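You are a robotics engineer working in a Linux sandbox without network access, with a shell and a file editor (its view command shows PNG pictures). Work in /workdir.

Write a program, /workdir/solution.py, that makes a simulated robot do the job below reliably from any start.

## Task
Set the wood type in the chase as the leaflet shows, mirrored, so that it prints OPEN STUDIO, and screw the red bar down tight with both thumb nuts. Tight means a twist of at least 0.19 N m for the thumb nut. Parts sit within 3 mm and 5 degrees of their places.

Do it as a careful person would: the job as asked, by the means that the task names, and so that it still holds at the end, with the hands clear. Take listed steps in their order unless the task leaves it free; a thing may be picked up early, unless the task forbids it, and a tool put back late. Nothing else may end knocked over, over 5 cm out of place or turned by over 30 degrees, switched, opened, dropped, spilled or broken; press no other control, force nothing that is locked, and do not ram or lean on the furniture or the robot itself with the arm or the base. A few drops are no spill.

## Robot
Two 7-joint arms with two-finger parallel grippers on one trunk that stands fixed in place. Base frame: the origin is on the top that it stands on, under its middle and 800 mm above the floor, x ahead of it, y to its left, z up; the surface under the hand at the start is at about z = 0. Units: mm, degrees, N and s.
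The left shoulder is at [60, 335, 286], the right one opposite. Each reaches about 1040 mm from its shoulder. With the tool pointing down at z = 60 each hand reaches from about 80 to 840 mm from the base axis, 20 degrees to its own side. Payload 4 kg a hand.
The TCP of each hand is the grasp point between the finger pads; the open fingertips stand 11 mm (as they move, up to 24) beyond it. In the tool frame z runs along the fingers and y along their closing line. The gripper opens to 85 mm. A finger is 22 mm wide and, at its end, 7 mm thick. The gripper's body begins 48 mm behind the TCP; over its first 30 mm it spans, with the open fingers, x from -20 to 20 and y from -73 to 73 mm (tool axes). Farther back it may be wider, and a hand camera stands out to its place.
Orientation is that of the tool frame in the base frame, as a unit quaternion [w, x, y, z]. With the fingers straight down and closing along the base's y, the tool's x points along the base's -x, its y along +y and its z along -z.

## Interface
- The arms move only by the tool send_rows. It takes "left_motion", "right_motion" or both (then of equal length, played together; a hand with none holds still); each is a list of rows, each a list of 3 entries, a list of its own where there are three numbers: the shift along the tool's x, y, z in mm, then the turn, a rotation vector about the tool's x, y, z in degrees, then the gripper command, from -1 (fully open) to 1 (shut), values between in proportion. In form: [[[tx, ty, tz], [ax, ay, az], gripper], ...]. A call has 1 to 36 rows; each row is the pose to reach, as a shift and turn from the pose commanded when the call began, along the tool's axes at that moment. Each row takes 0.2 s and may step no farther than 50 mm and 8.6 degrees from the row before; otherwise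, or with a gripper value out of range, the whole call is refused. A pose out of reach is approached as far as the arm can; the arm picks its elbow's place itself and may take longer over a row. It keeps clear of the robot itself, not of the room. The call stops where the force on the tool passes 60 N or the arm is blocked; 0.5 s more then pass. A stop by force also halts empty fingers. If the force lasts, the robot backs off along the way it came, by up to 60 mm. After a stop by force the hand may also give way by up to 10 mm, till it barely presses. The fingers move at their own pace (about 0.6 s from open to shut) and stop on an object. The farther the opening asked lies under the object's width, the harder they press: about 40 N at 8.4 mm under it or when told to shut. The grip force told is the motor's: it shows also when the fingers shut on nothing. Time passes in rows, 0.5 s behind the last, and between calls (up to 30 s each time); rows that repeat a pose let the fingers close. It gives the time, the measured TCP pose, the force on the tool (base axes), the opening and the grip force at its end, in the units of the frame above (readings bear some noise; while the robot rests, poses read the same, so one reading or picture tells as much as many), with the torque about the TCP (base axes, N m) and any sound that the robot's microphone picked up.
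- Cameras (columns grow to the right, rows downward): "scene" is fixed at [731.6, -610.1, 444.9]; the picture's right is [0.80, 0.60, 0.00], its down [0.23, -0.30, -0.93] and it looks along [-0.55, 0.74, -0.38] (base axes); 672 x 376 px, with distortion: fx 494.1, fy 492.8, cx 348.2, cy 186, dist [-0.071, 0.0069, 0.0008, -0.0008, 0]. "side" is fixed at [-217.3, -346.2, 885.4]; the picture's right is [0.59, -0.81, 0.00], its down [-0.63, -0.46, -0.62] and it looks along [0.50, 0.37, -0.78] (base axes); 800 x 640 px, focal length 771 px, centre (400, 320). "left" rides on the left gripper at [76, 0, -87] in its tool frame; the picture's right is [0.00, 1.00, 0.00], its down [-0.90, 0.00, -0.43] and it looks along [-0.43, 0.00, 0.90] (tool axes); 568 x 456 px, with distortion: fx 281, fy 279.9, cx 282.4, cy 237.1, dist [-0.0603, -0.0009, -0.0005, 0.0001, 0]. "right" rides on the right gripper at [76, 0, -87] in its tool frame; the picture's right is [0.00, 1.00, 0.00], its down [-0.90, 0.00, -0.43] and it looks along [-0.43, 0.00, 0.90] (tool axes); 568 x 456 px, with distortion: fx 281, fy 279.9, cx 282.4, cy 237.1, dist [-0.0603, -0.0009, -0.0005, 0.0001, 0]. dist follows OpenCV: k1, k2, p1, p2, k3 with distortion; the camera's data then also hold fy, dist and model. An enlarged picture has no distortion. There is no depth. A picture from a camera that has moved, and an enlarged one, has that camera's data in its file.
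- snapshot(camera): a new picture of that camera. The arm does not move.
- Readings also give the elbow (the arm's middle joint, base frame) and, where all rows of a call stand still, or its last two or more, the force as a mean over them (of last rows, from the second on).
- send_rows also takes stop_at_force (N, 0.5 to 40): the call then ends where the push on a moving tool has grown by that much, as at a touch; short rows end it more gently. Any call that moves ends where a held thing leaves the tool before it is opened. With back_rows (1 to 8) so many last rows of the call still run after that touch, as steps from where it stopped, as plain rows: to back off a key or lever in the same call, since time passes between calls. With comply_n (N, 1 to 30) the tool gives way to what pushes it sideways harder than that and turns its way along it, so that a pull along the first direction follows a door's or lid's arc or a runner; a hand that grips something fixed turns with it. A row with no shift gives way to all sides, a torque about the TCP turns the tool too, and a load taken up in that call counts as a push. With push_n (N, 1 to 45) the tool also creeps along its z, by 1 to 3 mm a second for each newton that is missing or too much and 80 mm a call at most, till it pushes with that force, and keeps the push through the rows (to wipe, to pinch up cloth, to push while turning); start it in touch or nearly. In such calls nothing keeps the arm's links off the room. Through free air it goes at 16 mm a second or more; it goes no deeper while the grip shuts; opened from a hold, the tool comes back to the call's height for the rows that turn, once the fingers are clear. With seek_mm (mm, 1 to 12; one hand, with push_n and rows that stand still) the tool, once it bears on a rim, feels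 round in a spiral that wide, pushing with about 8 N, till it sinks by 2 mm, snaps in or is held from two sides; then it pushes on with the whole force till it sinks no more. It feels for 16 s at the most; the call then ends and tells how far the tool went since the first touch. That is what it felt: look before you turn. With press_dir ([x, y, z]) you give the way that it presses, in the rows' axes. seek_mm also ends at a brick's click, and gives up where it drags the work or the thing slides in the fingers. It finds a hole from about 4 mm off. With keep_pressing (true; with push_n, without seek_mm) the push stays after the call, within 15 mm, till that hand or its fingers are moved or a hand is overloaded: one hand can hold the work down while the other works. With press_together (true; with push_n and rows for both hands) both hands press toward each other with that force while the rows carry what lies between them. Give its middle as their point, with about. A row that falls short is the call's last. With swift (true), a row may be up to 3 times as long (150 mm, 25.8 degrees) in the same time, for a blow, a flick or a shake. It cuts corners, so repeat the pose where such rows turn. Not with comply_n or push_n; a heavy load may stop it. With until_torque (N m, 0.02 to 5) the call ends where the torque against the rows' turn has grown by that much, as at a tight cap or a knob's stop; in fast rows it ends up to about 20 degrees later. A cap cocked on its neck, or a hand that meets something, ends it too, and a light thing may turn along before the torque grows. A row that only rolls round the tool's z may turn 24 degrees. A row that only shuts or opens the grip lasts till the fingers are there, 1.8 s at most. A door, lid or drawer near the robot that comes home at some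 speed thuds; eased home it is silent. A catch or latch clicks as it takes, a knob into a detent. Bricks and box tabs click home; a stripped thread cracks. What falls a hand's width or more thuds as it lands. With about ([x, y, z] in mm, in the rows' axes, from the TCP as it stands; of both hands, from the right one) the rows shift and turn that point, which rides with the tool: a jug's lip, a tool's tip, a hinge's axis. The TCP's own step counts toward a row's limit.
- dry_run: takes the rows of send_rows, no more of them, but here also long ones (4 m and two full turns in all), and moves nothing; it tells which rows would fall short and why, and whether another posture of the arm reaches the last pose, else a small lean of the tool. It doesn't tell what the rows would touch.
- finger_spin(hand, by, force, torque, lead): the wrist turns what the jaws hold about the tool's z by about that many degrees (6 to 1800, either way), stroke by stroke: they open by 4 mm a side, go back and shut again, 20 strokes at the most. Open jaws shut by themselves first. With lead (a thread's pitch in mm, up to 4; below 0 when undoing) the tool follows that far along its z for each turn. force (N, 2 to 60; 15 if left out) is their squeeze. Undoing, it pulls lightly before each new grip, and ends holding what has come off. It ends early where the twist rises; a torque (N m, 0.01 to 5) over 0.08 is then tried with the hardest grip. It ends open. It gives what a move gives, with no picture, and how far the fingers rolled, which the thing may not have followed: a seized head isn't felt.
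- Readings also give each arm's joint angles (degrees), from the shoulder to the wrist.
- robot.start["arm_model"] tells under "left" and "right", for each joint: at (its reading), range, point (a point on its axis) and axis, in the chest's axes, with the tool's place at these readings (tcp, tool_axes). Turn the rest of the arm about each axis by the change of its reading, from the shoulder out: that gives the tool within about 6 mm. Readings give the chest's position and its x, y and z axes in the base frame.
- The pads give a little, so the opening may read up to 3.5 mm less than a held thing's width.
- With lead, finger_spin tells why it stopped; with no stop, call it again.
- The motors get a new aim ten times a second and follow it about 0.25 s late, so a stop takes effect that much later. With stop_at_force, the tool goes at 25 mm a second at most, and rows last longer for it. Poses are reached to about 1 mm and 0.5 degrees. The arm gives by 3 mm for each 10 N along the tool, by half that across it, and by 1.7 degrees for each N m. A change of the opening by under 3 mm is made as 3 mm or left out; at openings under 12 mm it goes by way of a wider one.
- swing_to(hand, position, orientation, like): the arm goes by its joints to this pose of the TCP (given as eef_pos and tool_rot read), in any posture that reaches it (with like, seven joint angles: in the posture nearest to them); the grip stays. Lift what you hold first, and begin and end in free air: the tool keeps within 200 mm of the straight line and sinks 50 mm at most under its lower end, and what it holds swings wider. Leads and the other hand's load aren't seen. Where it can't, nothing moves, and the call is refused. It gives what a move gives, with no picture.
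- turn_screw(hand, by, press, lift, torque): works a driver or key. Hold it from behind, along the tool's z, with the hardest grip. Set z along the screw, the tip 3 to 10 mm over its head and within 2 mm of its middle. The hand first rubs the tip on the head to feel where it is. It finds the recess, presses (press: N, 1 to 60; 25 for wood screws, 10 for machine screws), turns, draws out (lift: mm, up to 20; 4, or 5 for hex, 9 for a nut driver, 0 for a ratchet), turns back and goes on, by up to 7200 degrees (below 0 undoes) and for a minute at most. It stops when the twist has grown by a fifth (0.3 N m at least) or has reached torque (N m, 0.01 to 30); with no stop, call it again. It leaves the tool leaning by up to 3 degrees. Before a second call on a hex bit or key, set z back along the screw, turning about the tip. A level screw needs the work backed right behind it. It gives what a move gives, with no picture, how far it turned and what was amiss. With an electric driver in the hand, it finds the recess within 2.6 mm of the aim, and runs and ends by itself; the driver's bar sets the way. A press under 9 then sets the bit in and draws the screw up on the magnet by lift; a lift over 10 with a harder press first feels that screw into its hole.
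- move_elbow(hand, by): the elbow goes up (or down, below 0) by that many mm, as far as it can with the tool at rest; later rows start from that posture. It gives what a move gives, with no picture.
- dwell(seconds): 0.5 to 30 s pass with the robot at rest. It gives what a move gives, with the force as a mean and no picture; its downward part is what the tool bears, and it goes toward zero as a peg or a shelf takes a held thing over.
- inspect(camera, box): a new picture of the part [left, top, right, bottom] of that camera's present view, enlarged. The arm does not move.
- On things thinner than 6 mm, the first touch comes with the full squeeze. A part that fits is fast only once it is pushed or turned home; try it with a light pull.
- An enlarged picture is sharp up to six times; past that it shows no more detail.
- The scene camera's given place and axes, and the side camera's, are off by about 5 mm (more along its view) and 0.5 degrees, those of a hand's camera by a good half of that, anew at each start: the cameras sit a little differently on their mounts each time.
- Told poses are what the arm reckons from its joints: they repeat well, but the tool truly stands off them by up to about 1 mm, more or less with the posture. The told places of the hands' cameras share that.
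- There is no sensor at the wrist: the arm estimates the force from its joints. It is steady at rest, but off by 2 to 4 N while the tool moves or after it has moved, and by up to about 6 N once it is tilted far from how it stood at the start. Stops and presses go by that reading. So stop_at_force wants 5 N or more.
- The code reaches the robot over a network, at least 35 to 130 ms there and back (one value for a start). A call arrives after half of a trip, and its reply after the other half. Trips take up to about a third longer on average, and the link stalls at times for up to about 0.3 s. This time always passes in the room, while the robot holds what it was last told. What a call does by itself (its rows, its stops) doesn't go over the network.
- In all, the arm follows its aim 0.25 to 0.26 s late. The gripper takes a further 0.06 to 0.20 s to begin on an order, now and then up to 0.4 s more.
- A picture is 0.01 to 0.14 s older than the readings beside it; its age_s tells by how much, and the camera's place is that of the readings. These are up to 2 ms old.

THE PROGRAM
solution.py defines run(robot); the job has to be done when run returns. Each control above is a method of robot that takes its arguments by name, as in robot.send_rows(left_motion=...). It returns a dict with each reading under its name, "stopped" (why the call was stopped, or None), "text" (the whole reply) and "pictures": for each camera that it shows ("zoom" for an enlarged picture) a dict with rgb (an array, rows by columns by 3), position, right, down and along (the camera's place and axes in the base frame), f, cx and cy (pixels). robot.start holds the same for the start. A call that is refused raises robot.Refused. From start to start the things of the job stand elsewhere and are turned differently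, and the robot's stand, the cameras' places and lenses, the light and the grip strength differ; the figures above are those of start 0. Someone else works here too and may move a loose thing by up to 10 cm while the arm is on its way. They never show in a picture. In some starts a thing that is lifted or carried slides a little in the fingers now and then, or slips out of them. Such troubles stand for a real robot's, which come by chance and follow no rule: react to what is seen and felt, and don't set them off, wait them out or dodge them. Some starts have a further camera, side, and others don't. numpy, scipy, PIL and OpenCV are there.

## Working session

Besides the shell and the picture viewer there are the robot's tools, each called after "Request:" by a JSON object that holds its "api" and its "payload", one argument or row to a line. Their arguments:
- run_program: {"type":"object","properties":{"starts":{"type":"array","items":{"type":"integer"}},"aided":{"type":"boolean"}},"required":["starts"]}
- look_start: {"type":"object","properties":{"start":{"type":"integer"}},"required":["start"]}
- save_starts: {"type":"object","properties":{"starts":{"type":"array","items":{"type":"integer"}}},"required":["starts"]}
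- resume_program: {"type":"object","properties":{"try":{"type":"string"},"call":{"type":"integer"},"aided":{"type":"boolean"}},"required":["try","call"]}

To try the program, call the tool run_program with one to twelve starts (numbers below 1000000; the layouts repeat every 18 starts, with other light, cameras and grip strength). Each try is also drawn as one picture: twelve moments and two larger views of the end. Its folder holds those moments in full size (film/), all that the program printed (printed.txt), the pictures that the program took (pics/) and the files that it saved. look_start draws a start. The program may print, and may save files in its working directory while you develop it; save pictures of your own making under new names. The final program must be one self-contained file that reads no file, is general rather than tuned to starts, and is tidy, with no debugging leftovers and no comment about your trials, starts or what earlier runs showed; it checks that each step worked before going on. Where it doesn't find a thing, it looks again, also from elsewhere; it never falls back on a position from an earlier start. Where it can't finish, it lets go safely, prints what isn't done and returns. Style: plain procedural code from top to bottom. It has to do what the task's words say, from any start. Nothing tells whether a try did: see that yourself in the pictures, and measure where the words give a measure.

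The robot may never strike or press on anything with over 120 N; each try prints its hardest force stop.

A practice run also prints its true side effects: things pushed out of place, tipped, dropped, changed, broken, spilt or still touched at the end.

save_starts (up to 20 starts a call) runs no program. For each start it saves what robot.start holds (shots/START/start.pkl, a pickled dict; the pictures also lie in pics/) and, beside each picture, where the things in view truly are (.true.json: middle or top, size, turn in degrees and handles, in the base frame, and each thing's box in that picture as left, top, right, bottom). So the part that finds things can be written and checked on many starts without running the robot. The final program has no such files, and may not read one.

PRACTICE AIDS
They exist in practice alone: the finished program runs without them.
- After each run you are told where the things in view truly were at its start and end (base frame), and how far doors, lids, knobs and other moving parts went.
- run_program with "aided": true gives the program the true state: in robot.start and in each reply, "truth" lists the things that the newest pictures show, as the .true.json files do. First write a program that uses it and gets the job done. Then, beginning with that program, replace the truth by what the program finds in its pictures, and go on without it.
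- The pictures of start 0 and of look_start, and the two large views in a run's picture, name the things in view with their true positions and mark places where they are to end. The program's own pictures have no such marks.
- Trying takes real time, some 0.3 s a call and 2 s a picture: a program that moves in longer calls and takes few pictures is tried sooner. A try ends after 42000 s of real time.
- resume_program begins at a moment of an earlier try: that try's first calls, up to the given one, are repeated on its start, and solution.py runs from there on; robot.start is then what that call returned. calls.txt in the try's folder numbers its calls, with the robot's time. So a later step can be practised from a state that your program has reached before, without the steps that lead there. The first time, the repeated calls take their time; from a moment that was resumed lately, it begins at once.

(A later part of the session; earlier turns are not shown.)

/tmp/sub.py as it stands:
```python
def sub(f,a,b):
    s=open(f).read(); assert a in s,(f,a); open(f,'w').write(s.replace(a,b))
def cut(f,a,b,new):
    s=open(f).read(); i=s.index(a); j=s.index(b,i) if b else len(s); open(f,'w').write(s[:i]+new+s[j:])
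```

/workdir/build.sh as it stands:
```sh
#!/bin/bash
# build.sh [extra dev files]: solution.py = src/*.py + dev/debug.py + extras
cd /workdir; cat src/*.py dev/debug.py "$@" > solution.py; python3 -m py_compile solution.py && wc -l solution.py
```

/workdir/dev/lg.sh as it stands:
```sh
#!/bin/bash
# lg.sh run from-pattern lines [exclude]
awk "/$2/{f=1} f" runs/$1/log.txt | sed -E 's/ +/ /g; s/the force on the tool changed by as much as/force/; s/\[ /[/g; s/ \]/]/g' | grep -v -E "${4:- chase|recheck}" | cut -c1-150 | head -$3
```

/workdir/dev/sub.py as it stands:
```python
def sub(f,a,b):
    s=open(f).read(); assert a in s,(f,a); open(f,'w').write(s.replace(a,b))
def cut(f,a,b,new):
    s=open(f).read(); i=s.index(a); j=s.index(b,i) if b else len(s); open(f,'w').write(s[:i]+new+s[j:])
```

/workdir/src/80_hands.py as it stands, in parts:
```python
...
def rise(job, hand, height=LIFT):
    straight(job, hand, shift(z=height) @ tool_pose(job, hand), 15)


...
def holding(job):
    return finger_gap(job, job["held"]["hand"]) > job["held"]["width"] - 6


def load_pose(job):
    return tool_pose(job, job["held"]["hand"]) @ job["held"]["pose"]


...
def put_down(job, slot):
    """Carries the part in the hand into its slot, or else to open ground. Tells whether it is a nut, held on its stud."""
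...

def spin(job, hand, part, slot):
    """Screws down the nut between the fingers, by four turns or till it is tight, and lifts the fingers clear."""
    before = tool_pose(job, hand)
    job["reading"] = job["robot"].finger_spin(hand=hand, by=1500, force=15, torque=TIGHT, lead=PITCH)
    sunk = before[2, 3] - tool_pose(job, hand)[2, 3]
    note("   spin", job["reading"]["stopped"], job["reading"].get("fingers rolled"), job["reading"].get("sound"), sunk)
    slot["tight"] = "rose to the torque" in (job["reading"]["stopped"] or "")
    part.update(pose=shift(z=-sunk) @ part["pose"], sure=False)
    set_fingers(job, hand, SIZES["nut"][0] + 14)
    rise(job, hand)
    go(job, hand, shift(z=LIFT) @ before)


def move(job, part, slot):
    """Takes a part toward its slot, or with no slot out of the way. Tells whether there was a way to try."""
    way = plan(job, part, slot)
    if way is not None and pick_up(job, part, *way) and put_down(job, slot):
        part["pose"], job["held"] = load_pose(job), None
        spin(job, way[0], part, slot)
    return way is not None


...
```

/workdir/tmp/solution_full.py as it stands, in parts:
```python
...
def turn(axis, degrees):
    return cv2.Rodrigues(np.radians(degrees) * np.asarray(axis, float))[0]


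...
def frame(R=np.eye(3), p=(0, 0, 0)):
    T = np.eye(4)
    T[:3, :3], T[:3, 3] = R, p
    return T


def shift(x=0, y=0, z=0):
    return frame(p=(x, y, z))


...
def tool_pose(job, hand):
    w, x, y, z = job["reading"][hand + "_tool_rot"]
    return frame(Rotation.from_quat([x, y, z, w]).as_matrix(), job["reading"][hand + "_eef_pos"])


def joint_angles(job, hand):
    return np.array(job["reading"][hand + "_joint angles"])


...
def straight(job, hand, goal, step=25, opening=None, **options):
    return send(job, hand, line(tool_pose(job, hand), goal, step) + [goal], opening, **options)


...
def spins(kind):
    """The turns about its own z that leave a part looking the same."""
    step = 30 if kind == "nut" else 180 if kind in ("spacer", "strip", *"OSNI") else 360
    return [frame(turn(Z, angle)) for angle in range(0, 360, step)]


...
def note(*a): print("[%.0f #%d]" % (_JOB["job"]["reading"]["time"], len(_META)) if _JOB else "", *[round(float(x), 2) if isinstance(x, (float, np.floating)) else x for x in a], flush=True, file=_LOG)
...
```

Request:
{"api": "resume_program", "payload": {
  "try": "025_start39",
  "call": 983
}}

```text
start 39: the program ran to its end; ended at 1787 s after 2 calls; force stops 0; side effects: none; picture: runs/026_start39/film.png
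truly, at the start (base frame, mm): blank spacer middle [281.0, -110.0, 17.0], turned -90.0 degrees; letter o block middle [197.0, 310.0, 21.0], turned -90.0 degrees; letter p block middle [281.0, -46.0, 21.0], turned -90.0 degrees; letter e block middle [150.0, 253.0, 20.0], turned 117.0 degrees; letter n block middle [308.0, -174.0, 21.0], turned -16.0 degrees; blank spacer middle [26.0, -204.0, 8.0], turned -172.0 degrees; letter s block middle [218.0, -117.0, 21.0], turned 100.0 degrees; letter t block middle [280.0, 499.0, 12.0], turned -84.0 degrees; letter u block middle [400.0, -66.0, 21.0], turned -88.0 degrees; letter d block middle [241.0, -228.0, 17.0], turned -136.0 degrees; letter i block middle [276.0, 323.0, 21.0], turned -150.0 degrees; letter o block middle [218.0, 407.0, 21.0], turned 109.0 degrees; spacing strip middle [385.0, 100.0, 17.0], turned -90.0 degrees; red foot bar middle [367.0, 312.0, 14.0], turned -90.0 degrees; thumb nut middle [287.0, 408.0, 16.0], turned -176.0 degrees; thumb nut middle [364.0, -161.0, 16.0], turned 46.0 degrees
truly, at the end (base frame, mm): blank spacer middle [304.0, 27.0, 20.0], turned -89.0 degrees; letter o block middle [303.0, 55.0, 24.0], turned -89.0 degrees; letter p block middle [303.0, 88.0, 24.0], turned -89.0 degrees; letter e block middle [303.0, 117.0, 24.0], turned -89.0 degrees; letter n block middle [302.0, 147.0, 24.0], turned -89.0 degrees; blank spacer middle [302.0, 174.0, 20.0], turned -89.0 degrees; letter s block middle [249.0, 30.0, 24.0], turned 91.0 degrees; letter t block middle [248.0, 59.0, 24.0], turned -89.0 degrees; letter u block middle [248.0, 89.0, 24.0], turned -90.0 degrees; letter d block middle [248.0, 121.0, 24.0], turned -89.0 degrees; letter i block middle [247.0, 144.0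, 24.0], turned 91.0 degrees; letter o block middle [247.0, 168.0, 24.0], turned 91.0 degrees; spacing strip middle [275.0, 100.0, 20.0], turned -89.0 degrees; red foot bar middle [202.0, 99.0, 16.0], turned -90.0 degrees; thumb nut middle [191.0, 143.0, 32.0], turned -142.0 degrees; thumb nut middle [192.0, 55.0, 27.0], turned 47.0 degrees
start 1721.8 [190.9, 144.2, 57.1] 25.2 [1.5, -0.4, 1.2] None None None
spin 1786.3 [190.6, 142.9, 53.6] 38.0 [-1.0, -2.5, 0.3] None 990.0 None
['time: 1786.3', 'right_eef_pos: [190.6, 142.9, 53.6]', 'right_tool_rot: [-0.002, -0.503, 0.864, 0.005]', 'right_force: [-1.0, -2.5, 0.3]', 'right_mean force: [-0.78, -2.55, 0.28]', 'right_moment: [0.33, -0.25, 0.1]', 'right_finger_gap: 38.0', 'right_grip_force: 0.0', 'right_joint angles: [97.1, 46.3, 37.3, 97.6, -36.5, 48.7, -163.0]', 'right_elbow: [29.1, -24.9, 574.0]', 'fingers rolled: 990.0', 'strokes: 6']
```

```bash
cd /workdir && cat > solution.py <<'E'
import numpy as np
def run(robot):
    def rep(r,t): print(t, r["time"], r["right_eef_pos"], r["right_finger_gap"], r["right_force"], r["right_joint angles"][6], (r["stopped"] or "")[:40], r.get("fingers rolled"), r.get("sound"))
    def mv(z,roll=0,g=1,n=1,**k): 
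        r=robot.send_rows(right_motion=[[[0,0,z*i/n],[0,0,roll*i/n],g] for i in range(1,n+1)]+[[[0,0,z],[0,0,roll],g]]*2,**k); rep(r,"mv %s %s"%(z,roll)); return r
    rep(robot.start,"start")
    mv(-1.5,n=2); mv(1.5,n=2)
    for k in range(3): mv(1,n=2)
    mv(-1,n=2)
    mv(-4,n=4); mv(3,n=3)
    for k in range(3):
        mv(0.2,roll=30,n=3); mv(-3,n=3); mv(3,n=3)
    for k in range(3):
        r=robot.finger_spin(hand="right", by=200, force=15, torque=0.28, lead=1.25); rep(r,"spin")
E
```

```text
(no output)
```

Request:
{"api": "resume_program", "payload": {
  "try": "025_start39",
  "call": 983
}}

```text
start 39: the program ran to its end; ended at 1807 s after 20 calls; force stops 0; side effects: none; picture: runs/027_start39/film.png
truly, at the start (base frame, mm): blank spacer middle [281.0, -110.0, 17.0], turned -90.0 degrees; letter o block middle [197.0, 310.0, 21.0], turned -90.0 degrees; letter p block middle [281.0, -46.0, 21.0], turned -90.0 degrees; letter e block middle [150.0, 253.0, 20.0], turned 117.0 degrees; letter n block middle [308.0, -174.0, 21.0], turned -16.0 degrees; blank spacer middle [26.0, -204.0, 8.0], turned -172.0 degrees; letter s block middle [218.0, -117.0, 21.0], turned 100.0 degrees; letter t block middle [280.0, 499.0, 12.0], turned -84.0 degrees; letter u block middle [400.0, -66.0, 21.0], turned -88.0 degrees; letter d block middle [241.0, -228.0, 17.0], turned -136.0 degrees; letter i block middle [276.0, 323.0, 21.0], turned -150.0 degrees; letter o block middle [218.0, 407.0, 21.0], turned 109.0 degrees; spacing strip middle [385.0, 100.0, 17.0], turned -90.0 degrees; red foot bar middle [367.0, 312.0, 14.0], turned -90.0 degrees; thumb nut middle [287.0, 408.0, 16.0], turned -176.0 degrees; thumb nut middle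 [364.0, -161.0, 16.0], turned 46.0 degrees
truly, at the end (base frame, mm): blank spacer middle [304.0, 27.0, 20.0], turned -90.0 degrees; letter o block middle [303.0, 56.0, 24.0], turned -90.0 degrees; letter p block middle [303.0, 88.0, 24.0], turned -90.0 degrees; letter e block middle [303.0, 118.0, 24.0], turned -90.0 degrees; letter n block middle [303.0, 147.0, 24.0], turned -90.0 degrees; blank spacer middle [302.0, 175.0, 20.0], turned -90.0 degrees; letter s block middle [248.0, 30.0, 24.0], turned 90.0 degrees; letter t block middle [248.0, 59.0, 24.0], turned -89.0 degrees; letter u block middle [248.0, 90.0, 24.0], turned -90.0 degrees; letter d block middle [248.0, 122.0, 24.0], turned -90.0 degrees; letter i block middle [248.0, 145.0, 24.0], turned 90.0 degrees; letter o block middle [247.0, 168.0, 24.0], turned 90.0 degrees; spacing strip middle [275.0, 101.0, 20.0], turned -90.0 degrees; red foot bar middle [202.0, 100.0, 16.0], turned -90.0 degrees; thumb nut middle [191.0, 144.0, 33.0], turned 158.0 degrees; thumb nut middle [192.0, 56.0, 27.0], turned 47.0 degrees
start 1721.8 [190.9, 144.2, 57.1] 25.2 [1.5, -0.4, 1.2] 54.4  None None
mv -1.5 0 1723.2 [190.8, 144.2, 57.8] 25.2 [2.2, 0.3, -0.5] 54.4  None None
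mv 1.5 0 1724.7 [190.8, 144.1, 56.8] 25.2 [2.5, 0.1, 0.9] 54.4  None None
mv 1 0 1726.1 [190.6, 143.9, 56.1] 24.8 [1.3, 0.9, 0.2] 54.4  None None
mv 1 0 1727.5 [190.6, 143.9, 56.1] 24.8 [0.8, -1.5, 3.2] 54.4  None None
mv 1 0 1728.9 [190.6, 144.0, 56.1] 24.8 [0.6, -2.2, 5.2] 54.4  None None
mv -1 0 1730.3 [190.6, 143.9, 56.1] 24.8 [0.7, -1.7, 3.5] 54.4  None None
mv -4 0 1732.2 [190.6, 143.9, 58.8] 24.8 [0.1, -2.8, -0.4] 54.5  None None
mv 3 0 1733.8 [190.8, 143.6, 56.1] 24.8 [-0.5, -2.2, -0.1] 54.4  None None
mv 0.2 30 1735.4 [190.7, 143.9, 56.1] 24.8 [0.0, -2.2, -0.2] 30.3  None None
mv -3 0 1737.0 [190.5, 143.4, 57.9] 24.8 [-0.7, -2.4, -2.3] 30.4  None None
mv 3 0 1738.7 [190.5, 143.9, 55.9] 24.8 [0.5, -2.2, 0.3] 30.4  None None
mv 0.2 30 1740.3 [190.6, 143.9, 55.8] 24.4 [-0.9, -2.6, 1.4] 8.1  None None
mv -3 0 1741.9 [190.6, 143.9, 55.8] 24.0 [-0.7, -1.6, -4.2] 8.2  None None
mv 3 0 1743.5 [190.6, 143.9, 55.8] 24.0 [-1.0, -3.1, 1.2] 8.2  None None
mv 0.2 30 1745.2 [190.6, 144.0, 55.6] 24.0 [0.5, -1.8, 1.5] -15.4  None None
mv -3 0 1746.8 [190.6, 143.9, 55.6] 24.0 [0.5, -0.6, -4.5] -15.4  None None
mv 3 0 1748.4 [190.6, 143.9, 55.6] 24.0 [0.1, -2.2, 0.8] -15.4  None None
spin 1767.5 [190.6, 143.8, 55.0] 36.0 [-1.8, -1.5, 0.4] -33.6  200.0 None
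spin 1786.9 [190.3, 144.6, 54.0] 36.0 [-0.3, -1.9, -0.1] -50.3  200.0 None
spin 1806.7 [190.2, 144.1, 53.3] 36.0 [0.4, -3.1, 0.2] -67.0  200.0 None
```

```bash
cd /workdir && python3 - <<'E'
exec(open('dev/sub.py').read())
sub('src/80_hands.py','''def spin(job, hand, part, slot):''','''def start_thread(job, hand):
    """Presses the nut in the hand lightly on its thread and turns it on. Tells whether it then withstands a pull."""
    for angle in (np.clip(-30 - joint_angles(job, hand)[6], 0, 120), -110):
        turned = frame(p=load_pose(job)[:3, 3]) @ frame(turn(Z, angle)) @ frame(p=-load_pose(job)[:3, 3]) @ tool_pose(job, hand)
        straight(job, hand, turned, push_n=6)
    before = tool_pose(job, hand)
    straight(job, hand, shift(z=3.5) @ before, 1)
    risen = tool_pose(job, hand)[2, 3] - before[2, 3]
    note("   thread", before[2, 3], risen, job["reading"][hand + "_force"], joint_angles(job, hand)[6])
    straight(job, hand, shift(z=-3.5) @ tool_pose(job, hand), 1)
    return risen < 1 and holding(job)


def spin(job, hand, part, slot):''')
sub('src/80_hands.py','''        part["pose"], job["held"] = load_pose(job), None
        spin(job, way[0], part, slot)
''','''        if any(start_thread(job, way[0]) for _ in range(2)):
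            part["pose"], job["held"] = load_pose(job), None
            spin(job, way[0], part, slot)
        else:
            rise(job, way[0])
            put_down(job, None)
''')
E
grep -E " (168[89]|169[0-3])\.[0-9] s" runs/025_start39/calls.txt; python3 dev/mkresume.py runs/025_start39 41 'job["slots"][-2].update(done=True, tight=True)'
```

```text
958 1688.7 s send_rows
959 1688.8 s inspect
960 1690.5 s send_rows
961 1690.6 s inspect
1864 solution.py
```

Request:
{"api": "resume_program", "payload": {
  "try": "025_start39",
  "call": 961
}}

```text
start 39: the program ran to its end; ended at 1987 s after 84 calls; force stops 0; side effects: none; picture: runs/028_start39/film.png
truly, at the start (base frame, mm): blank spacer middle [281.0, -110.0, 17.0], turned -90.0 degrees; letter o block middle [197.0, 310.0, 21.0], turned -90.0 degrees; letter p block middle [281.0, -46.0, 21.0], turned -90.0 degrees; letter e block middle [150.0, 253.0, 20.0], turned 117.0 degrees; letter n block middle [308.0, -174.0, 21.0], turned -16.0 degrees; blank spacer middle [26.0, -204.0, 8.0], turned -172.0 degrees; letter s block middle [218.0, -117.0, 21.0], turned 100.0 degrees; letter t block middle [280.0, 499.0, 12.0], turned -84.0 degrees; letter u block middle [400.0, -66.0, 21.0], turned -88.0 degrees; letter d block middle [241.0, -228.0, 17.0], turned -136.0 degrees; letter i block middle [276.0, 323.0, 21.0], turned -150.0 degrees; letter o block middle [218.0, 407.0, 21.0], turned 109.0 degrees; spacing strip middle [385.0, 100.0, 17.0], turned -90.0 degrees; red foot bar middle [367.0, 312.0, 14.0], turned -90.0 degrees; thumb nut middle [287.0, 408.0, 16.0], turned -176.0 degrees; thumb nut middle [364.0, -161.0, 16.0], turned 46.0 degrees
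truly, at the end (base frame, mm): blank spacer middle [305.0, 27.0, 20.0], turned -90.0 degrees; letter o block middle [305.0, 56.0, 24.0], turned -90.0 degrees; letter p block middle [305.0, 88.0, 24.0], turned -90.0 degrees; letter e block middle [305.0, 118.0, 24.0], turned -90.0 degrees; letter n block middle [305.0, 147.0, 24.0], turned -90.0 degrees; blank spacer middle [305.0, 175.0, 20.0], turned -90.0 degrees; letter s block middle [250.0, 31.0, 24.0], turned 90.0 degrees; letter t block middle [250.0, 60.0, 24.0], turned -90.0 degrees; letter u block middle [250.0, 90.0, 24.0], turned -91.0 degrees; letter d block middle [250.0, 122.0, 24.0], turned -90.0 degrees; letter i block middle [250.0, 145.0, 24.0], turned 90.0 degrees; letter o block middle [249.0, 169.0, 24.0], turned 90.0 degrees; spacing strip middle [277.0, 101.0, 20.0], turned -90.0 degrees; red foot bar middle [204.0, 101.0, 16.0], turned -90.0 degrees; thumb nut middle [193.0, 145.0, 27.0], turned 90.0 degrees; thumb nut middle [193.0, 57.0, 27.0], turned 47.0 degrees
```

```bash
cd /workdir && ./build.sh; dev/lg.sh 028_start39 "." 60 "chase|recheck|misfit|step"
```

```text
1852 solution.py
[1695 #2] recognise nut as nut 0.9 0.89 [-0.07 -0.08 0.42 -2.26 0.38 -10.85] 2
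[1695 #2] plan nut final 0.0 4
[1698 #3] reach nut right 0.91 [0.09 -0.13] 34
[1711 #3] gripped 26 26.0 [0.2, -1.9, 1.0]
[1715 #4] load [0.45 0.42 0.36 0.25] [0.28 1.24 0.1 0. 0.04 -0.07]
[1725 #4] landing nut [0.04 0.39 -0.04] [-1.5, -2.6, -1.3]
[1731 #4] thread 56.1 0.0 [-4.0, -4.3, -1.5] -103.7
[1792 #4] spin None 790.0 None 1.8
[1820 #7] reach nut right 0.85 [0.46 0.06] 36
[1895 #7] spin None 930.0 None 4.5
[1927 #10] reach nut right 0.85 [0.49 0.34] 36
[1969 #10] spin the twist at the wrist rose to the torque asked for 326.0 None 1.7
[1987 #12] result True
```

Request:
{"api": "run_program", "payload": {
  "starts": [43,45,46,47,48,49]
}}

```text
start 43: the program ran to its end; ended at 1563 s after 863 calls; force stops 0; side effects: none; picture: runs/029_start43/film.png
truly, at the start (base frame, mm): blank spacer middle [452.0, -149.0, 17.0], turned 139.0 degrees; letter o block middle [247.0, 260.0, 21.0], turned -90.0 degrees; letter p block middle [360.0, -250.0, 21.0], turned -170.0 degrees; letter e block middle [247.0, 196.0, 21.0], turned -90.0 degrees; letter n block middle [432.0, -240.0, 21.0], turned -69.0 degrees; blank spacer middle [140.0, -276.0, 8.0], turned -122.0 degrees; letter s block middle [187.0, -203.0, 16.0], turned -93.0 degrees; letter t block middle [331.0, 260.0, 21.0], turned -90.0 degrees; letter u block middle [387.0, -101.0, 21.0], turned 172.0 degrees; letter d block middle [280.0, -190.0, 21.0], turned -104.0 degrees; letter i block middle [331.0, 196.0, 21.0], turned -90.0 degrees; letter o block middle [247.0, 324.0, 21.0], turned -90.0 degrees; spacing strip middle [435.0, 50.0, 17.0], turned -90.0 degrees; red foot bar middle [417.0, 262.0, 14.0], turned -90.0 degrees; thumb nut middle [423.0, 438.0, 7.0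], turned -70.0 degrees; thumb nut middle [473.0, -91.0, 11.0], turned -21.0 degrees
truly, at the end (base frame, mm): blank spacer middle [354.0, -24.0, 20.0], turned 91.0 degrees; letter o block middle [353.0, 4.0, 24.0], turned -89.0 degrees; letter p block middle [353.0, 37.0, 24.0], turned -89.0 degrees; letter e block middle [352.0, 66.0, 24.0], turned -89.0 degrees; letter n block middle [352.0, 96.0, 24.0], turned -89.0 degrees; blank spacer middle [352.0, 123.0, 20.0], turned -89.0 degrees; letter s block middle [299.0, -22.0, 24.0], turned -89.0 degrees; letter t block middle [298.0, 7.0, 24.0], turned -89.0 degrees; letter u block middle [297.0, 38.0, 24.0], turned -89.0 degrees; letter d block middle [297.0, 70.0, 24.0], turned -89.0 degrees; letter i block middle [296.0, 93.0, 24.0], turned -89.0 degrees; letter o block middle [296.0, 116.0, 24.0], turned -89.0 degrees; spacing strip middle [325.0, 49.0, 20.0], turned -89.0 degrees; red foot bar middle [252.0, 48.0, 16.0], turned -89.0 degrees; thumb nut middle [240.0, 92.0, 27.0], turned -110.0 degrees; thumb nut middle [242.0, 4.0, 27.0], turned 8.0 degrees
The type is set and both nuts are tight.

start 45: the program ran to its end; ended at 1963 s after 1097 calls; force stops 0; side effects: none; picture: runs/029_start45/film.png
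truly, at the start (base frame, mm): blank spacer middle [474.0, -287.0, 14.0], turned -100.0 degrees; letter o block middle [278.0, 214.0, 21.0], turned -5.0 degrees; letter p block middle [426.0, -132.0, 21.0], turned -108.0 degrees; letter e block middle [215.0, 152.0, 21.0], turned 180.0 degrees; letter n block middle [391.0, -225.0, 21.0], turned 158.0 degrees; blank spacer middle [149.0, -318.0, 8.0], turned -142.0 degrees; letter s block middle [258.0, -184.0, 21.0], turned -96.0 degrees; letter t block middle [351.0, 293.0, 21.0], turned 70.0 degrees; letter u block middle [391.0, -288.0, 21.0], turned -17.0 degrees; letter d block middle [162.0, -196.0, 12.0], turned -79.0 degrees; letter i block middle [352.0, 162.0, 21.0], turned -96.0 degrees; letter o block middle [247.0, 274.0, 21.0], turned -90.0 degrees; spacing strip middle [435.0, 0.0, 17.0], turned -90.0 degrees; red foot bar middle [417.0, 212.0, 14.0], turned -90.0 degrees; thumb nut middle [476.0, 286.0, 9.0], turned -105.0 degrees; thumb nut middle [331.0, -123.0, 16.0], turned -90.0 degrees
truly, at the end (base frame, mm): blank spacer middle [351.0, -72.0, 20.0], turned -90.0 degrees; letter o block middle [296.0, 69.0, 24.0], turned -90.0 degrees; letter p block middle [351.0, -10.0, 24.0], turned -90.0 degrees; letter e block middle [351.0, 18.0, 24.0], turned -90.0 degrees; letter n block middle [351.0, 48.0, 24.0], turned 90.0 degrees; blank spacer middle [351.0, 75.0, 20.0], turned -90.0 degrees; letter s block middle [296.0, -69.0, 24.0], turned -90.0 degrees; letter t block middle [296.0, -40.0, 24.0], turned -90.0 degrees; letter u block middle [296.0, -10.0, 24.0], turned -90.0 degrees; letter d block middle [296.0, 23.0, 24.0], turned -90.0 degrees; letter i block middle [296.0, 46.0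, 24.0], turned -90.0 degrees; letter o block middle [351.0, -44.0, 24.0], turned -90.0 degrees; spacing strip middle [323.0, 1.0, 20.0], turned -90.0 degrees; red foot bar middle [250.0, 1.0, 16.0], turned -90.0 degrees; thumb nut middle [239.0, 45.0, 27.0], turned -76.0 degrees; thumb nut middle [239.0, -43.0, 27.0], turned -76.0 degrees
The type is set and both nuts are tight.

start 46: the program ran to its end; ended at 1563 s after 867 calls; force stops 0; side effects: none; picture: runs/029_start46/film.png
truly, at the start (base frame, mm): blank spacer middle [344.0, -257.0, 17.0], turned -49.0 degrees; letter o block middle [247.0, 260.0, 21.0], turned -90.0 degrees; letter p block middle [320.0, -171.0, 21.0], turned 10.0 degrees; letter e block middle [236.0, 203.0, 21.0], turned -33.0 degrees; letter n block middle [448.0, -259.0, 21.0], turned -170.0 degrees; blank spacer middle [248.0, -264.0, 16.0], turned -21.0 degrees; letter s block middle [147.0, -204.0, 12.0], turned 90.0 degrees; letter t block middle [331.0, 260.0, 21.0], turned -90.0 degrees; letter u block middle [415.0, -96.0, 21.0], turned -90.0 degrees; letter d block middle [107.0, -91.0, 12.0], turned -121.0 degrees; letter i block middle [331.0, 196.0, 21.0], turned -90.0 degrees; letter o block middle [250.0, 313.0, 21.0], turned -176.0 degrees; spacing strip middle [435.0, 50.0, 17.0], turned -90.0 degrees; red foot bar middle [417.0, 262.0, 14.0], turned -90.0 degrees; thumb nut middle [345.0, 445.0, 7.0], turned 111.0 degrees; thumb nut middle [472.0, -194.0, 12.0], turned -138.0 degrees
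truly, at the end (base frame, mm): blank spacer middle [352.0, -24.0, 20.0], turned -90.0 degrees; letter o block middle [352.0, 4.0, 24.0], turned -90.0 degrees; letter p block middle [352.0, 37.0, 24.0], turned -90.0 degrees; letter e block middle [352.0, 66.0, 24.0], turned -90.0 degrees; letter n block middle [352.0, 96.0, 24.0], turned -90.0 degrees; blank spacer middle [352.0, 123.0, 20.0], turned 90.0 degrees; letter s block middle [297.0, -20.0, 24.0], turned 90.0 degrees; letter t block middle [297.0, 8.0, 24.0], turned -90.0 degrees; letter u block middle [297.0, 39.0, 24.0], turned -91.0 degrees; letter d block middle [297.0, 72.0, 24.0], turned -90.0 degrees; letter i block middle [297.0, 94.0, 24.0], turned -90.0 degrees; letter o block middle [297.0, 118.0, 24.0], turned -90.0 degrees; spacing strip middle [324.0, 50.0, 20.0], turned -90.0 degrees; red foot bar middle [251.0, 50.0, 16.0], turned -90.0 degrees; thumb nut middle [240.0, 6.0, 27.0], turned 85.0 degrees; thumb nut middle [240.0, 94.0, 27.0], turned -177.0 degrees
The type is set and both nuts are tight.

start 47: the program ran to its end; ended at 1563 s after 837 calls; force stops 0; side effects: none; picture: runs/029_start47/film.png
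truly, at the start (base frame, mm): blank spacer middle [402.0, -98.0, 17.0], turned 24.0 degrees; letter o block middle [197.0, 260.0, 21.0], turned -90.0 degrees; letter p block middle [281.0, -96.0, 21.0], turned -90.0 degrees; letter e block middle [158.0, 210.0, 21.0], turned 86.0 degrees; letter n block middle [302.0, -160.0, 21.0], turned 137.0 degrees; blank spacer middle [222.0, -339.0, 8.0], turned 110.0 degrees; letter s block middle [243.0, -278.0, 17.0], turned 51.0 degrees; letter t block middle [281.0, 260.0, 21.0], turned -90.0 degrees; letter u block middle [406.0, -235.0, 21.0], turned 1.0 degrees; letter d block middle [51.0, -82.0, 12.0], turned -174.0 degrees; letter i block middle [292.0, 199.0, 21.0], turned -15.0 degrees; letter o block middle [195.0, 351.0, 21.0], turned 157.0 degrees; spacing strip middle [385.0, 50.0, 17.0], turned -90.0 degrees; red foot bar middle [381.0, 342.0, 14.0], turned -69.0 degrees; thumb nut middle [281.0, 324.0, 16.0], turned -90.0 degrees; thumb nut middle [335.0, -254.0, 16.0], turned 24.0 degrees
truly, at the end (base frame, mm): blank spacer middle [303.0, -24.0, 20.0], turned 90.0 degrees; letter o block middle [303.0, 4.0, 24.0], turned -90.0 degrees; letter p block middle [303.0, 37.0, 24.0], turned -90.0 degrees; letter e block middle [303.0, 66.0, 24.0], turned -90.0 degrees; letter n block middle [303.0, 96.0, 24.0], turned 90.0 degrees; blank spacer middle [304.0, 124.0, 20.0], turned 90.0 degrees; letter s block middle [248.0, -20.0, 24.0], turned 90.0 degrees; letter t block middle [248.0, 8.0, 24.0], turned -90.0 degrees; letter u block middle [248.0, 40.0, 24.0], turned -92.0 degrees; letter d block middle [248.0, 72.0, 24.0], turned -90.0 degrees; letter i block middle [248.0, 95.0, 24.0], turned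 -90.0 degrees; letter o block middle [249.0, 118.0, 24.0], turned 90.0 degrees; spacing strip middle [276.0, 51.0, 20.0], turned -90.0 degrees; red foot bar middle [203.0, 50.0, 16.0], turned -90.0 degrees; thumb nut middle [192.0, 95.0, 27.0], turned -113.0 degrees; thumb nut middle [191.0, 7.0, 27.0], turned 24.0 degrees
The type is set and both nuts are tight.

start 48: the program ran to its end; ended at 1580 s after 830 calls; force stops 0; side effects: none; picture: runs/029_start48/film.png
truly, at the start (base frame, mm): blank spacer middle [418.0, -203.0, 17.0], turned -53.0 degrees; letter o block middle [247.0, 310.0, 21.0], turned -90.0 degrees; letter p block middle [331.0, -46.0, 21.0], turned -90.0 degrees; letter e block middle [247.0, 246.0, 21.0], turned -90.0 degrees; letter n block middle [448.0, -137.0, 21.0], turned -113.0 degrees; blank spacer middle [276.0, -167.0, 17.0], turned 109.0 degrees; letter s block middle [156.0, -126.0, 12.0], turned -36.0 degrees; letter t block middle [409.0, 451.0, 12.0], turned 77.0 degrees; letter u block middle [335.0, -112.0, 21.0], turned -65.0 degrees; letter d block middle [107.0, -31.0, 12.0], turned 150.0 degrees; letter i block middle [342.0, 283.0, 21.0], turned 142.0 degrees; letter o block middle [278.0, 399.0, 21.0], turned 1.0 degrees; spacing strip middle [435.0, 100.0, 17.0], turned -90.0 degrees; red foot bar middle [417.0, 312.0, 14.0], turned -90.0 degrees; thumb nut middle [357.0, 355.0, 16.0], turned -10.0 degrees; thumb nut middle [331.0, -174.0, 16.0], turned -90.0 degrees
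truly, at the end (base frame, mm): blank spacer middle [354.0, 175.0, 20.0], turned -91.0 degrees; letter o block middle [299.0, 170.0, 24.0], turned -91.0 degrees; letter p block middle [353.0, 89.0, 24.0], turned -91.0 degrees; letter e block middle [353.0, 118.0, 24.0], turned -91.0 degrees; letter n block middle [354.0, 148.0, 24.0], turned -91.0 degrees; blank spacer middle [352.0, 27.0, 20.0], turned 89.0 degrees; letter s block middle [297.0, 32.0, 24.0], turned -91.0 degrees; letter t block middle [297.0, 61.0, 24.0], turned -89.0 degrees; letter u block middle [297.0, 92.0, 24.0], turned -90.0 degrees; letter d block middle [298.0, 124.0, 24.0], turned -91.0 degrees; letter i block middle [299.0, 146.0, 24.0], turned 89.0 degrees; letter o block middle [353.0, 56.0, 24.0], turned 89.0 degrees; spacing strip middle [326.0, 102.0, 20.0], turned -91.0 degrees; red foot bar middle [252.0, 103.0, 16.0], turned -91.0 degrees; thumb nut middle [242.0, 147.0, 27.0], turned -20.0 degrees; thumb nut middle [241.0, 59.0, 27.0], turned -79.0 degrees
The type is set and both nuts are tight.

start 49: the program ran to its end; ended at 1513 s after 854 calls; force stops 0; side effects: none; picture: runs/029_start49/film.png
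truly, at the start (base frame, mm): blank spacer middle [395.0, -77.0, 17.0], turned -115.0 degrees; letter o block middle [247.0, 310.0, 21.0], turned -90.0 degrees; letter p block middle [474.0, -53.0, 18.0], turned -88.0 degrees; letter e block middle [227.0, 241.0, 21.0], turned 95.0 degrees; letter n block middle [422.0, -168.0, 21.0], turned 47.0 degrees; blank spacer middle [273.0, -273.0, 8.0], turned -99.0 degrees; letter s block middle [282.0, -201.0, 21.0], turned 34.0 degrees; letter t block middle [331.0, 310.0, 21.0], turned -90.0 degrees; letter u block middle [317.0, -50.0, 21.0], turned 58.0 degrees; letter d block middle [125.0, -130.0, 12.0], turned -123.0 degrees; letter i block middle [331.0, 246.0, 21.0], turned -90.0 degrees; letter o block middle [216.0, 366.0, 21.0], turned 156.0 degrees; spacing strip middle [435.0, 100.0, 17.0], turned -90.0 degrees; red foot bar middle [410.0, 379.0, 14.0], turned 98.0 degrees; thumb nut middle [346.0, 461.0, 7.0], turned 102.0 degrees; thumb nut middle [331.0, -174.0, 16.0], turned -90.0 degrees
truly, at the end (base frame, mm): blank spacer middle [353.0, 27.0, 20.0], turned -90.0 degrees; letter o block middle [353.0, 55.0, 24.0], turned -90.0 degrees; letter p block middle [352.0, 88.0, 24.0], turned -90.0 degrees; letter e block middle [352.0, 118.0, 24.0], turned -90.0 degrees; letter n block middle [352.0, 147.0, 24.0], turned 90.0 degrees; blank spacer middle [352.0, 175.0, 20.0], turned -90.0 degrees; letter s block middle [297.0, 30.0, 24.0], turned 90.0 degrees; letter t block middle [297.0, 59.0, 24.0], turned -90.0 degrees; letter u block middle [296.0, 90.0, 24.0], turned -91.0 degrees; letter d block middle [297.0, 122.0, 24.0], turned -90.0 degrees; letter i block middle [297.0, 145.0, 24.0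], turned -90.0 degrees; letter o block middle [297.0, 168.0, 24.0], turned 90.0 degrees; spacing strip middle [325.0, 100.0, 20.0], turned -90.0 degrees; red foot bar middle [251.0, 100.0, 16.0], turned -90.0 degrees; thumb nut middle [240.0, 144.0, 27.0], turned 102.0 degrees; thumb nut middle [241.0, 56.0, 27.0], turned -77.0 degrees
The type is set and both nuts are tight.
```

```bash
cd /workdir; cp solution.py tmp/solution_029.py; ls runs/023_start36/film runs/023_start36 | tr '\n' ' '; python3 - <<'E'
import cv2,numpy as np
a=cv2.imread('runs/023_start36/film.png'); b=cv2.imread('runs/029_start48/film.png'); print(a.shape)
cv2.imwrite('tmp/v.png',np.vstack([a[600:],b[600:]]))
E
```

```text
runs/023_start36: calls.txt film film.png log.txt meta.pkl pics printed.txt solution.py  runs/023_start36/film: 00_0s.png 01_47s.png 02_151s.png 03_244s.png 04_387s.png 05_595s.png 06_950s.png 07_1179s.png 08_1459s.png 09_1797s.png 10_2252s.png 11_2712s.png (1000, 1280, 3)
```

View /workdir/tmp/v.png

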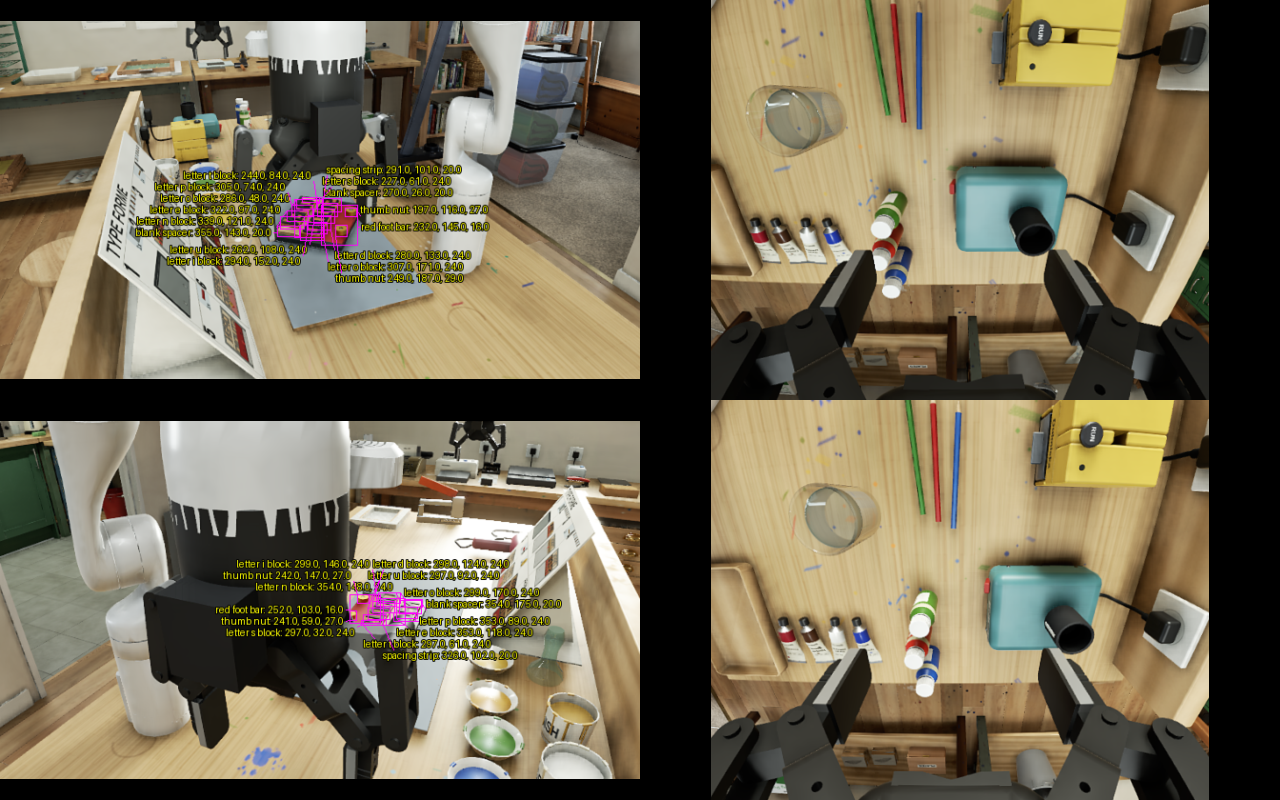

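```bash
cd /workdir && python3 - <<'E'
import cv2,numpy as np
a=cv2.imread('runs/023_start36/film.png'); b=cv2.imread('start0/pics/000_scene.png')
A=cv2.resize(a[770:880,250:390],None,fx=4.5,fy=4.5,interpolation=cv2.INTER_CUBIC)
k=672/640; B=cv2.resize(b[int(149*k):int(259*k),int(250*k):int(390*k)],A.shape[1::-1],interpolation=cv2.INTER_CUBIC)
cv2.imwrite('tmp/v.png',np.hstack([A,B]))
E
```

```text
(no output)
```

View /workdir/tmp/v.png

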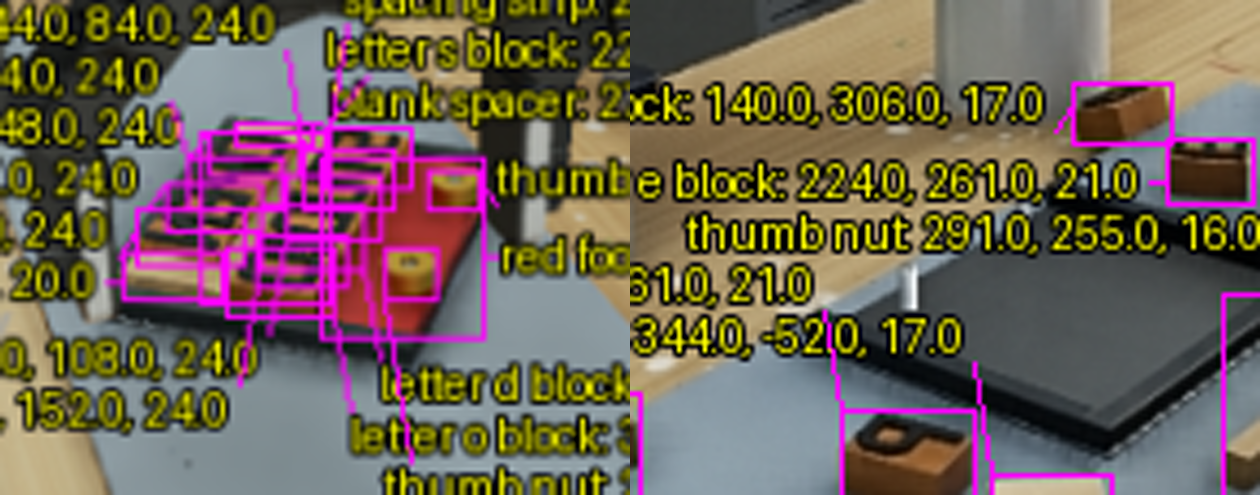

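```bash
cd /workdir && cat > dev/brief.py <<'E'
import sys,glob,re
import numpy as np
def nums(s): return [float(x) for x in re.findall(r'-?\d+\.?\d*',s)]
for run in sorted(glob.glob('/workdir/runs/%s*/log.txt'%sys.argv[1])):
    print('==',run.split('/')[-2]); steps=[]; out=[]; spins=[]
    for l in open(run):
        l=re.sub(r' +',' ',l.strip()).replace('[ ','[').replace(' ]',']').replace('the force on the tool changed by as much as','force')
        if '] ' not in l: continue
        h,b=l.split('] ',1); w=b.split(); n=nums(b); odd=True
        if len(w)>1 and w[1]=='step':
            if w[2]=='1' or not steps: steps.append([w[0][:3],1])
            steps[-1][1]=int(w[2]); odd='None' in b
        elif w[0]=='found': odd=n[0]<0.72 or nums(h)[0]>300
        elif w[0] in('calibrate','misfit'): odd=False
        elif w[0]=='chase': odd=len(n)==4 and max(map(abs,n))>3.5
        elif w[0]=='recheck': odd=False
        elif w[0]=='recognise': odd=w[1]!=w[3] or n[0]<0.72 or max(map(abs,n[2:5]))>4
        elif w[0]=='plan': odd=False; steps[-1][0]+='*'*(w[2]=='staged')
        elif w[0]=='reach': odd=n[0]<0.62 or max(map(abs,n[1:3]))>3.5
        elif w[0]=='gripped': odd=not -2.5<n[1]-n[0]<1
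        elif w[0]=='load': odd=max(n[:4])<0.28 or max(map(abs,n[4:7]))>2.5 or max(map(abs,n[7:]))>3
        elif w[0]=='landing': odd=max(map(abs,n[:3]))>1.6
        elif w[0]=='neighbour': odd=max(map(abs,n[2:]))>2
        elif w[0]=='stroke': odd=False
        elif w[0]=='thread': odd=n[1]>0.5
        elif w[0]=='spin': odd='None' not in w[1] and 'twist' not in b; spins.append('%d'%n[0]+'T'*('twist' in b))
        elif w[0]=='send': odd='force' not in b or n[-2]>2.5
        if odd: out.append((h+'] '+b)[:125])
    print(' '.join('%s%d'%tuple(s) for s in steps if s[1]>2 or '*' in s[0]),'|',*spins); print('\n'.join(out[:int(sys.argv[2]) if len(sys.argv)>2 else 25]))
E
python3 dev/brief.py 029
```

```text
== 029_start43
spa3 str3 T3 nut*5 nut3 | 790 780 473T 770 820 473T
[957 #152] landing nut [0.18 -0.36 2.04] [0.4, -0.7, 3.7]
[1254 #167] send left stopped in row 5 (left hand): the held thing left the tool; the commanded p [] F [1.2, 0.0, -0.2] off 0
[1254 #167] SLIPPED nut [422.98 438.67 51.37]
[1257 #167] nut step 2 None
[1264 #179] refound None
[1264 #179] found nut 0.93 [421.86 438.48 6.5] 0
== 029_start45
O4 str3 S3 O4 U**13 nut4 nut*14 | 860 880 316T 890 910 254T
[218 #66] reach O right 0.02 [-0.44 5.02] 58
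[233 #68] recognise O as O 0.14 0.01 [13.73 -16.34 8.23 110.81 29. -110.81] 90
[448 #90] load [0.2 0.44 0.44 0.31] [-1.09 1.19 -2.92 0. -0.02 -0.23]
[705 #120] O step 1 None
[741 #152] refound [0.21 -0.99 0. 0. 0. -0.16]
[741 #152] found O 0.85 [281.08 129.85 20.5] 0
[741 #152] found U 0.66 [354.32 -17.47 38.34] 84
[786 #156] recognise U as U 0.59 0.47 [0.94 3.01 0.01 0.9 -5.89 13.7] 90
[918 #174] U step 1 None
[948 #206] refound [1.51 0.21 0. 0. 0. -0.14]
[948 #206] found U 0.65 [301.59 45.79 45.85] 92
[983 #208] recognise U as U 0.72 0.21 [-6.5 4.07 -1.35 -8.56 8.12 -57.17] 81
[1002 #209] reach U right 0.32 [-0.22 -4.75] 47.0
[1025 #211] recognise U as U 0.71 0.32 [1.68 0.89 0.86 2.21 -21.09 145.24] 97
[1050 #212] reach U right 0.27 [3.53 -2.68] 47.0
[1056 #214] recognise U as U 0.25 0.25 [0. 0. 0. 0. 0. 0.] 97
[1056 #214] U step 5 None
[1090 #242] refound [-1.51 0.32 0. 0. 0. 0.04]
[1090 #242] found U 0.6 [352.64 -44.84 39.67] 180
[1124 #244] recognise U as U 0.66 0.48 [-0.25 -2.61 -2.9 0.42 -176.47 15.49] 10
[1124 #244] U step 7 None
[1160 #280] refound [-1.29 -0.49 0. 0. 0. -0.09]
[1160 #280] U step 8 None
[1230 #328] refound [-0.89 -0.56 0. 0. 0. -0.07]
[1230 #328] found U 0.8 [391.13 -288.48 20.5] 0
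== 029_start46
E4 str3 nut4 nut*3 | 770 820 460T 770 810 463T
[344 #83] recognise E as E 0.43 0.04 [24.77 1.61 11.85 -56.01 42.1 -73.8] 65
[344 #83] E step 2 None
[350 #87] no route left [409.9 394.6 351.1 127.28 -127.28 -0.18] [420. 570. 300. 127.28 -127.28 -0.] [103.4 -22.5 90.3 93.5 2
[378 #107] refound [-0.05 0.16 0. 0. 0. -0.26]
[378 #107] found E 0.86 [269.99 189.84 20.5] 0
[1188 #181] nut step 1 None
[1217 #213] refound [-0.1 -0.12 0. 0. 0. -0.14]
[1217 #213] found nut 0.81 [471.88 -194.9 11.47] 53
== 029_start47
str3 S3 T4 D3 nut4 nut3 | 860 860 333T 820 840 404T
[2 #0] no route right [416.7 -349.2 349.7 0. 180. 0.18] [420. -570. 300. 127.28 127.28 0.] [116.1 -38.1 75.1 93.5 36.8 96.2 1
[774 #133] load [0.44 0.41 0.45 0.24] [0.86 0.01 -2.97 0. -0.04 -0.15]
== 029_start48
O4 str3 O4 nut4 nut4 | 830 860 373T 770 1030 261T
[215 #67] reach O right 0.05 [4.46 -4.55] 58
[220 #69] recognise O as U 0.33 0.05 [22.65 -16.28 7.51 26.74 -19.68 91.17] 30
[669 #119] O step 1 None
[694 #143] refound [-0.36 0.31 0. 0. 0. 0.05]
[694 #143] found O 0.9 [297.62 335.49 20.5] 0
== 029_start49
N4 str3 O3 nut4 nut3 | 840 860 372T 800 860 408T
[313 #79] send right stopped in row 5 (right hand): the held thing left the tool; the commanded [] F [-3.0, 0.7, -2.2] off 18
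[313 #79] SLIPPED N [411.28 -43.09 69.42]
[316 #79] N step 2 None
[345 #107] refound [-0.03 -0.2 0. 0. 0. -0.]
[345 #107] found N 0.88 [415.19 -93.42 20.5] 0
[658 #143] load [0.23 0.45 0.4 0.26] [0.44 0.09 3.02 -0. -0.09 0.01]
[1214 #189] nut step 1 None
[1230 #201] refound [-0.87 0.83 0. 0. 0. 0.76]
[1230 #201] found nut 0.88 [345.49 461.33 6.5] 0
[1239 #204] reach nut left 0.59 [0.05 0.24] 42.0
```

```bash
cd /workdir && for s in 45 46 49; do echo == $s; grep -E "found|recheck.*False" runs/029_start$s/log.txt | sed -E 's/ +/ /g; s/\[ /[/g; s/ \]/]/g' | awk '!/found/ || /nut| U /' | cut -c1-110| head -14; done; dev/lg.sh 029_start45 "nut step 4" 60 " chase|recheck|misfit|landing|load|refound"
```

```text
== 45
[117 #57] found nut 0.91 [331.14 -123.44 15.5] 0
[117 #57] found nut 0.83 [475.7 285.1 10.13] 20
[117 #57] found U 0.79 [390.96 -288.25 20.5] 0
[233 #68] recheck O 0.01 False [-0.03 0.01 0.01 0. 0. 0.]
[352 #80] recheck strip 0.73 False [0.06 -0.84 -3.62 -0.83 0.23 0.01]
[549 #104] recheck nut 0.56 False [0.81 1.81 0.32 -1.02 -0.12 -0.07]
[741 #152] recheck U 0.68 False [-0.4 0.82 1.35 -1.06 -0.21 -0.18]
[741 #152] found U 0.66 [354.32 -17.47 38.34] 84
[786 #156] recheck U 0.6 False [0.13 0.18 0.12 -0.1 -2.45 0.29]
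[948 #206] found U 0.65 [301.59 45.79 45.85] 92
[983 #208] recheck U 0.26 False [-1. 0.42 0.46 -0.37 -1.72 0.45]
[1025 #211] recheck U 0.31 False [-0.22 -0.02 -0.02 -0.16 -0.25 -0.02]
[1056 #214] recheck U 0.27 False [-0.29 -0.03 0.39 -0.5 -0.2 -0.92]
[1090 #242] found U 0.6 [352.64 -44.84 39.67] 180
== 46
[115 #57] found U 0.88 [414.72 -96.48 20.5] 0
[115 #57] found nut 0.88 [345.11 444.27 6.5] 0
[115 #57] found nut 0.79 [471.95 -194.63 11.81] 53
[247 #71] recheck spacer 0.56 False [0.38 0.19 0.21 0.12 -1.13 0.72]
[285 #75] recheck E 0.07 False [-0.02 -1.16 0.6 0.11 0.02 0.25]
[344 #83] recheck E 0.08 False [1.55 -0.02 0.31 0.02 0.05 -0.05]
[378 #107] recheck nut 0.63 False [0.01 0.58 0.42 0.94 0.99 0.04]
[1217 #213] found nut 0.81 [471.88 -194.9 11.47] 53
== 49
[112 #58] found nut 0.93 [330.48 -173.97 15.5] 0
[112 #58] found nut 0.86 [345.56 461.39 6.5] 0
[112 #58] found U 0.85 [316.94 -50.27 20.5] 0
[183 #64] recheck P 0.59 False [0.45 -0.43 0.79 -0.52 -0.61 0.36]
[345 #107] recheck nut 0.55 False [0.03 0.01 0.05 0.98 -0.63 0.06]
[1230 #201] found nut 0.88 [345.49 461.33 6.5] 0
[1600 #350] nut step 4 [241.57 -43.21 28.22]
[1603 #352] nut step 1 [475.17 285.25 10.92]
[1614 #354] recognise nut as nut 0.92 0.92 [0. 0. 0. 0. 0. 0.] 19
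[1614 #354] plan nut staged 3.32 5
[1630 #355] reach nut left 0.91 [-0.15 0.29] 34
[1643 #355] gripped 26 26.0 [0.9, -0.2, 1.6]
[1660 #356] nut step 2 [390.2 140.51 15.51]
[1666 #358] recognise nut as nut 0.9 0.87 [0.24 0.22 1.49 -0. -0. 12.32] 0
[1666 #358] plan nut final 0.0 20
[1670 #359] reach nut left 0.92 [-0.28 0.07] 42
[1683 #359] gripped 26 25.2 [-0.3, -0.5, 1.9]
[1703 #360] thread 55.8 0.1 [-0.6, 3.7, -1.2] 42.4
[1766 #360] spin None 890.0 None 3.0
[1775 #360] nut step 3 [240.81 45.88 31.48]
[1781 #363] reach nut left 0.85 [0.52 -0.31] 36
[1855 #363] spin None 910.0 None 3.4
[1865 #363] nut step 4 [239.55 44.16 29.16]
[1870 #366] reach nut left 0.86 [-0.32 0.16] 36
[1918 #366] spin the twist at the wrist rose to the torque asked for 254.0 None -0.2
[1924 #366] nut step 5 [239.04 44.45 29.23]
[1928 #368] spacer step 3 [352.05 -73.45 20.]
[1938 #370] spacer step 3 [351.69 74.62 20.]
[1948 #372] strip step 4 [323.01 -0.27 20.]
[1952 #374] U step 14 [294.98 -9.82 23.5]
[1955 #376] recognise U as U 0.9 0.69 [1.79 -0.27 1.41 0. -0. 0.29] 0
```

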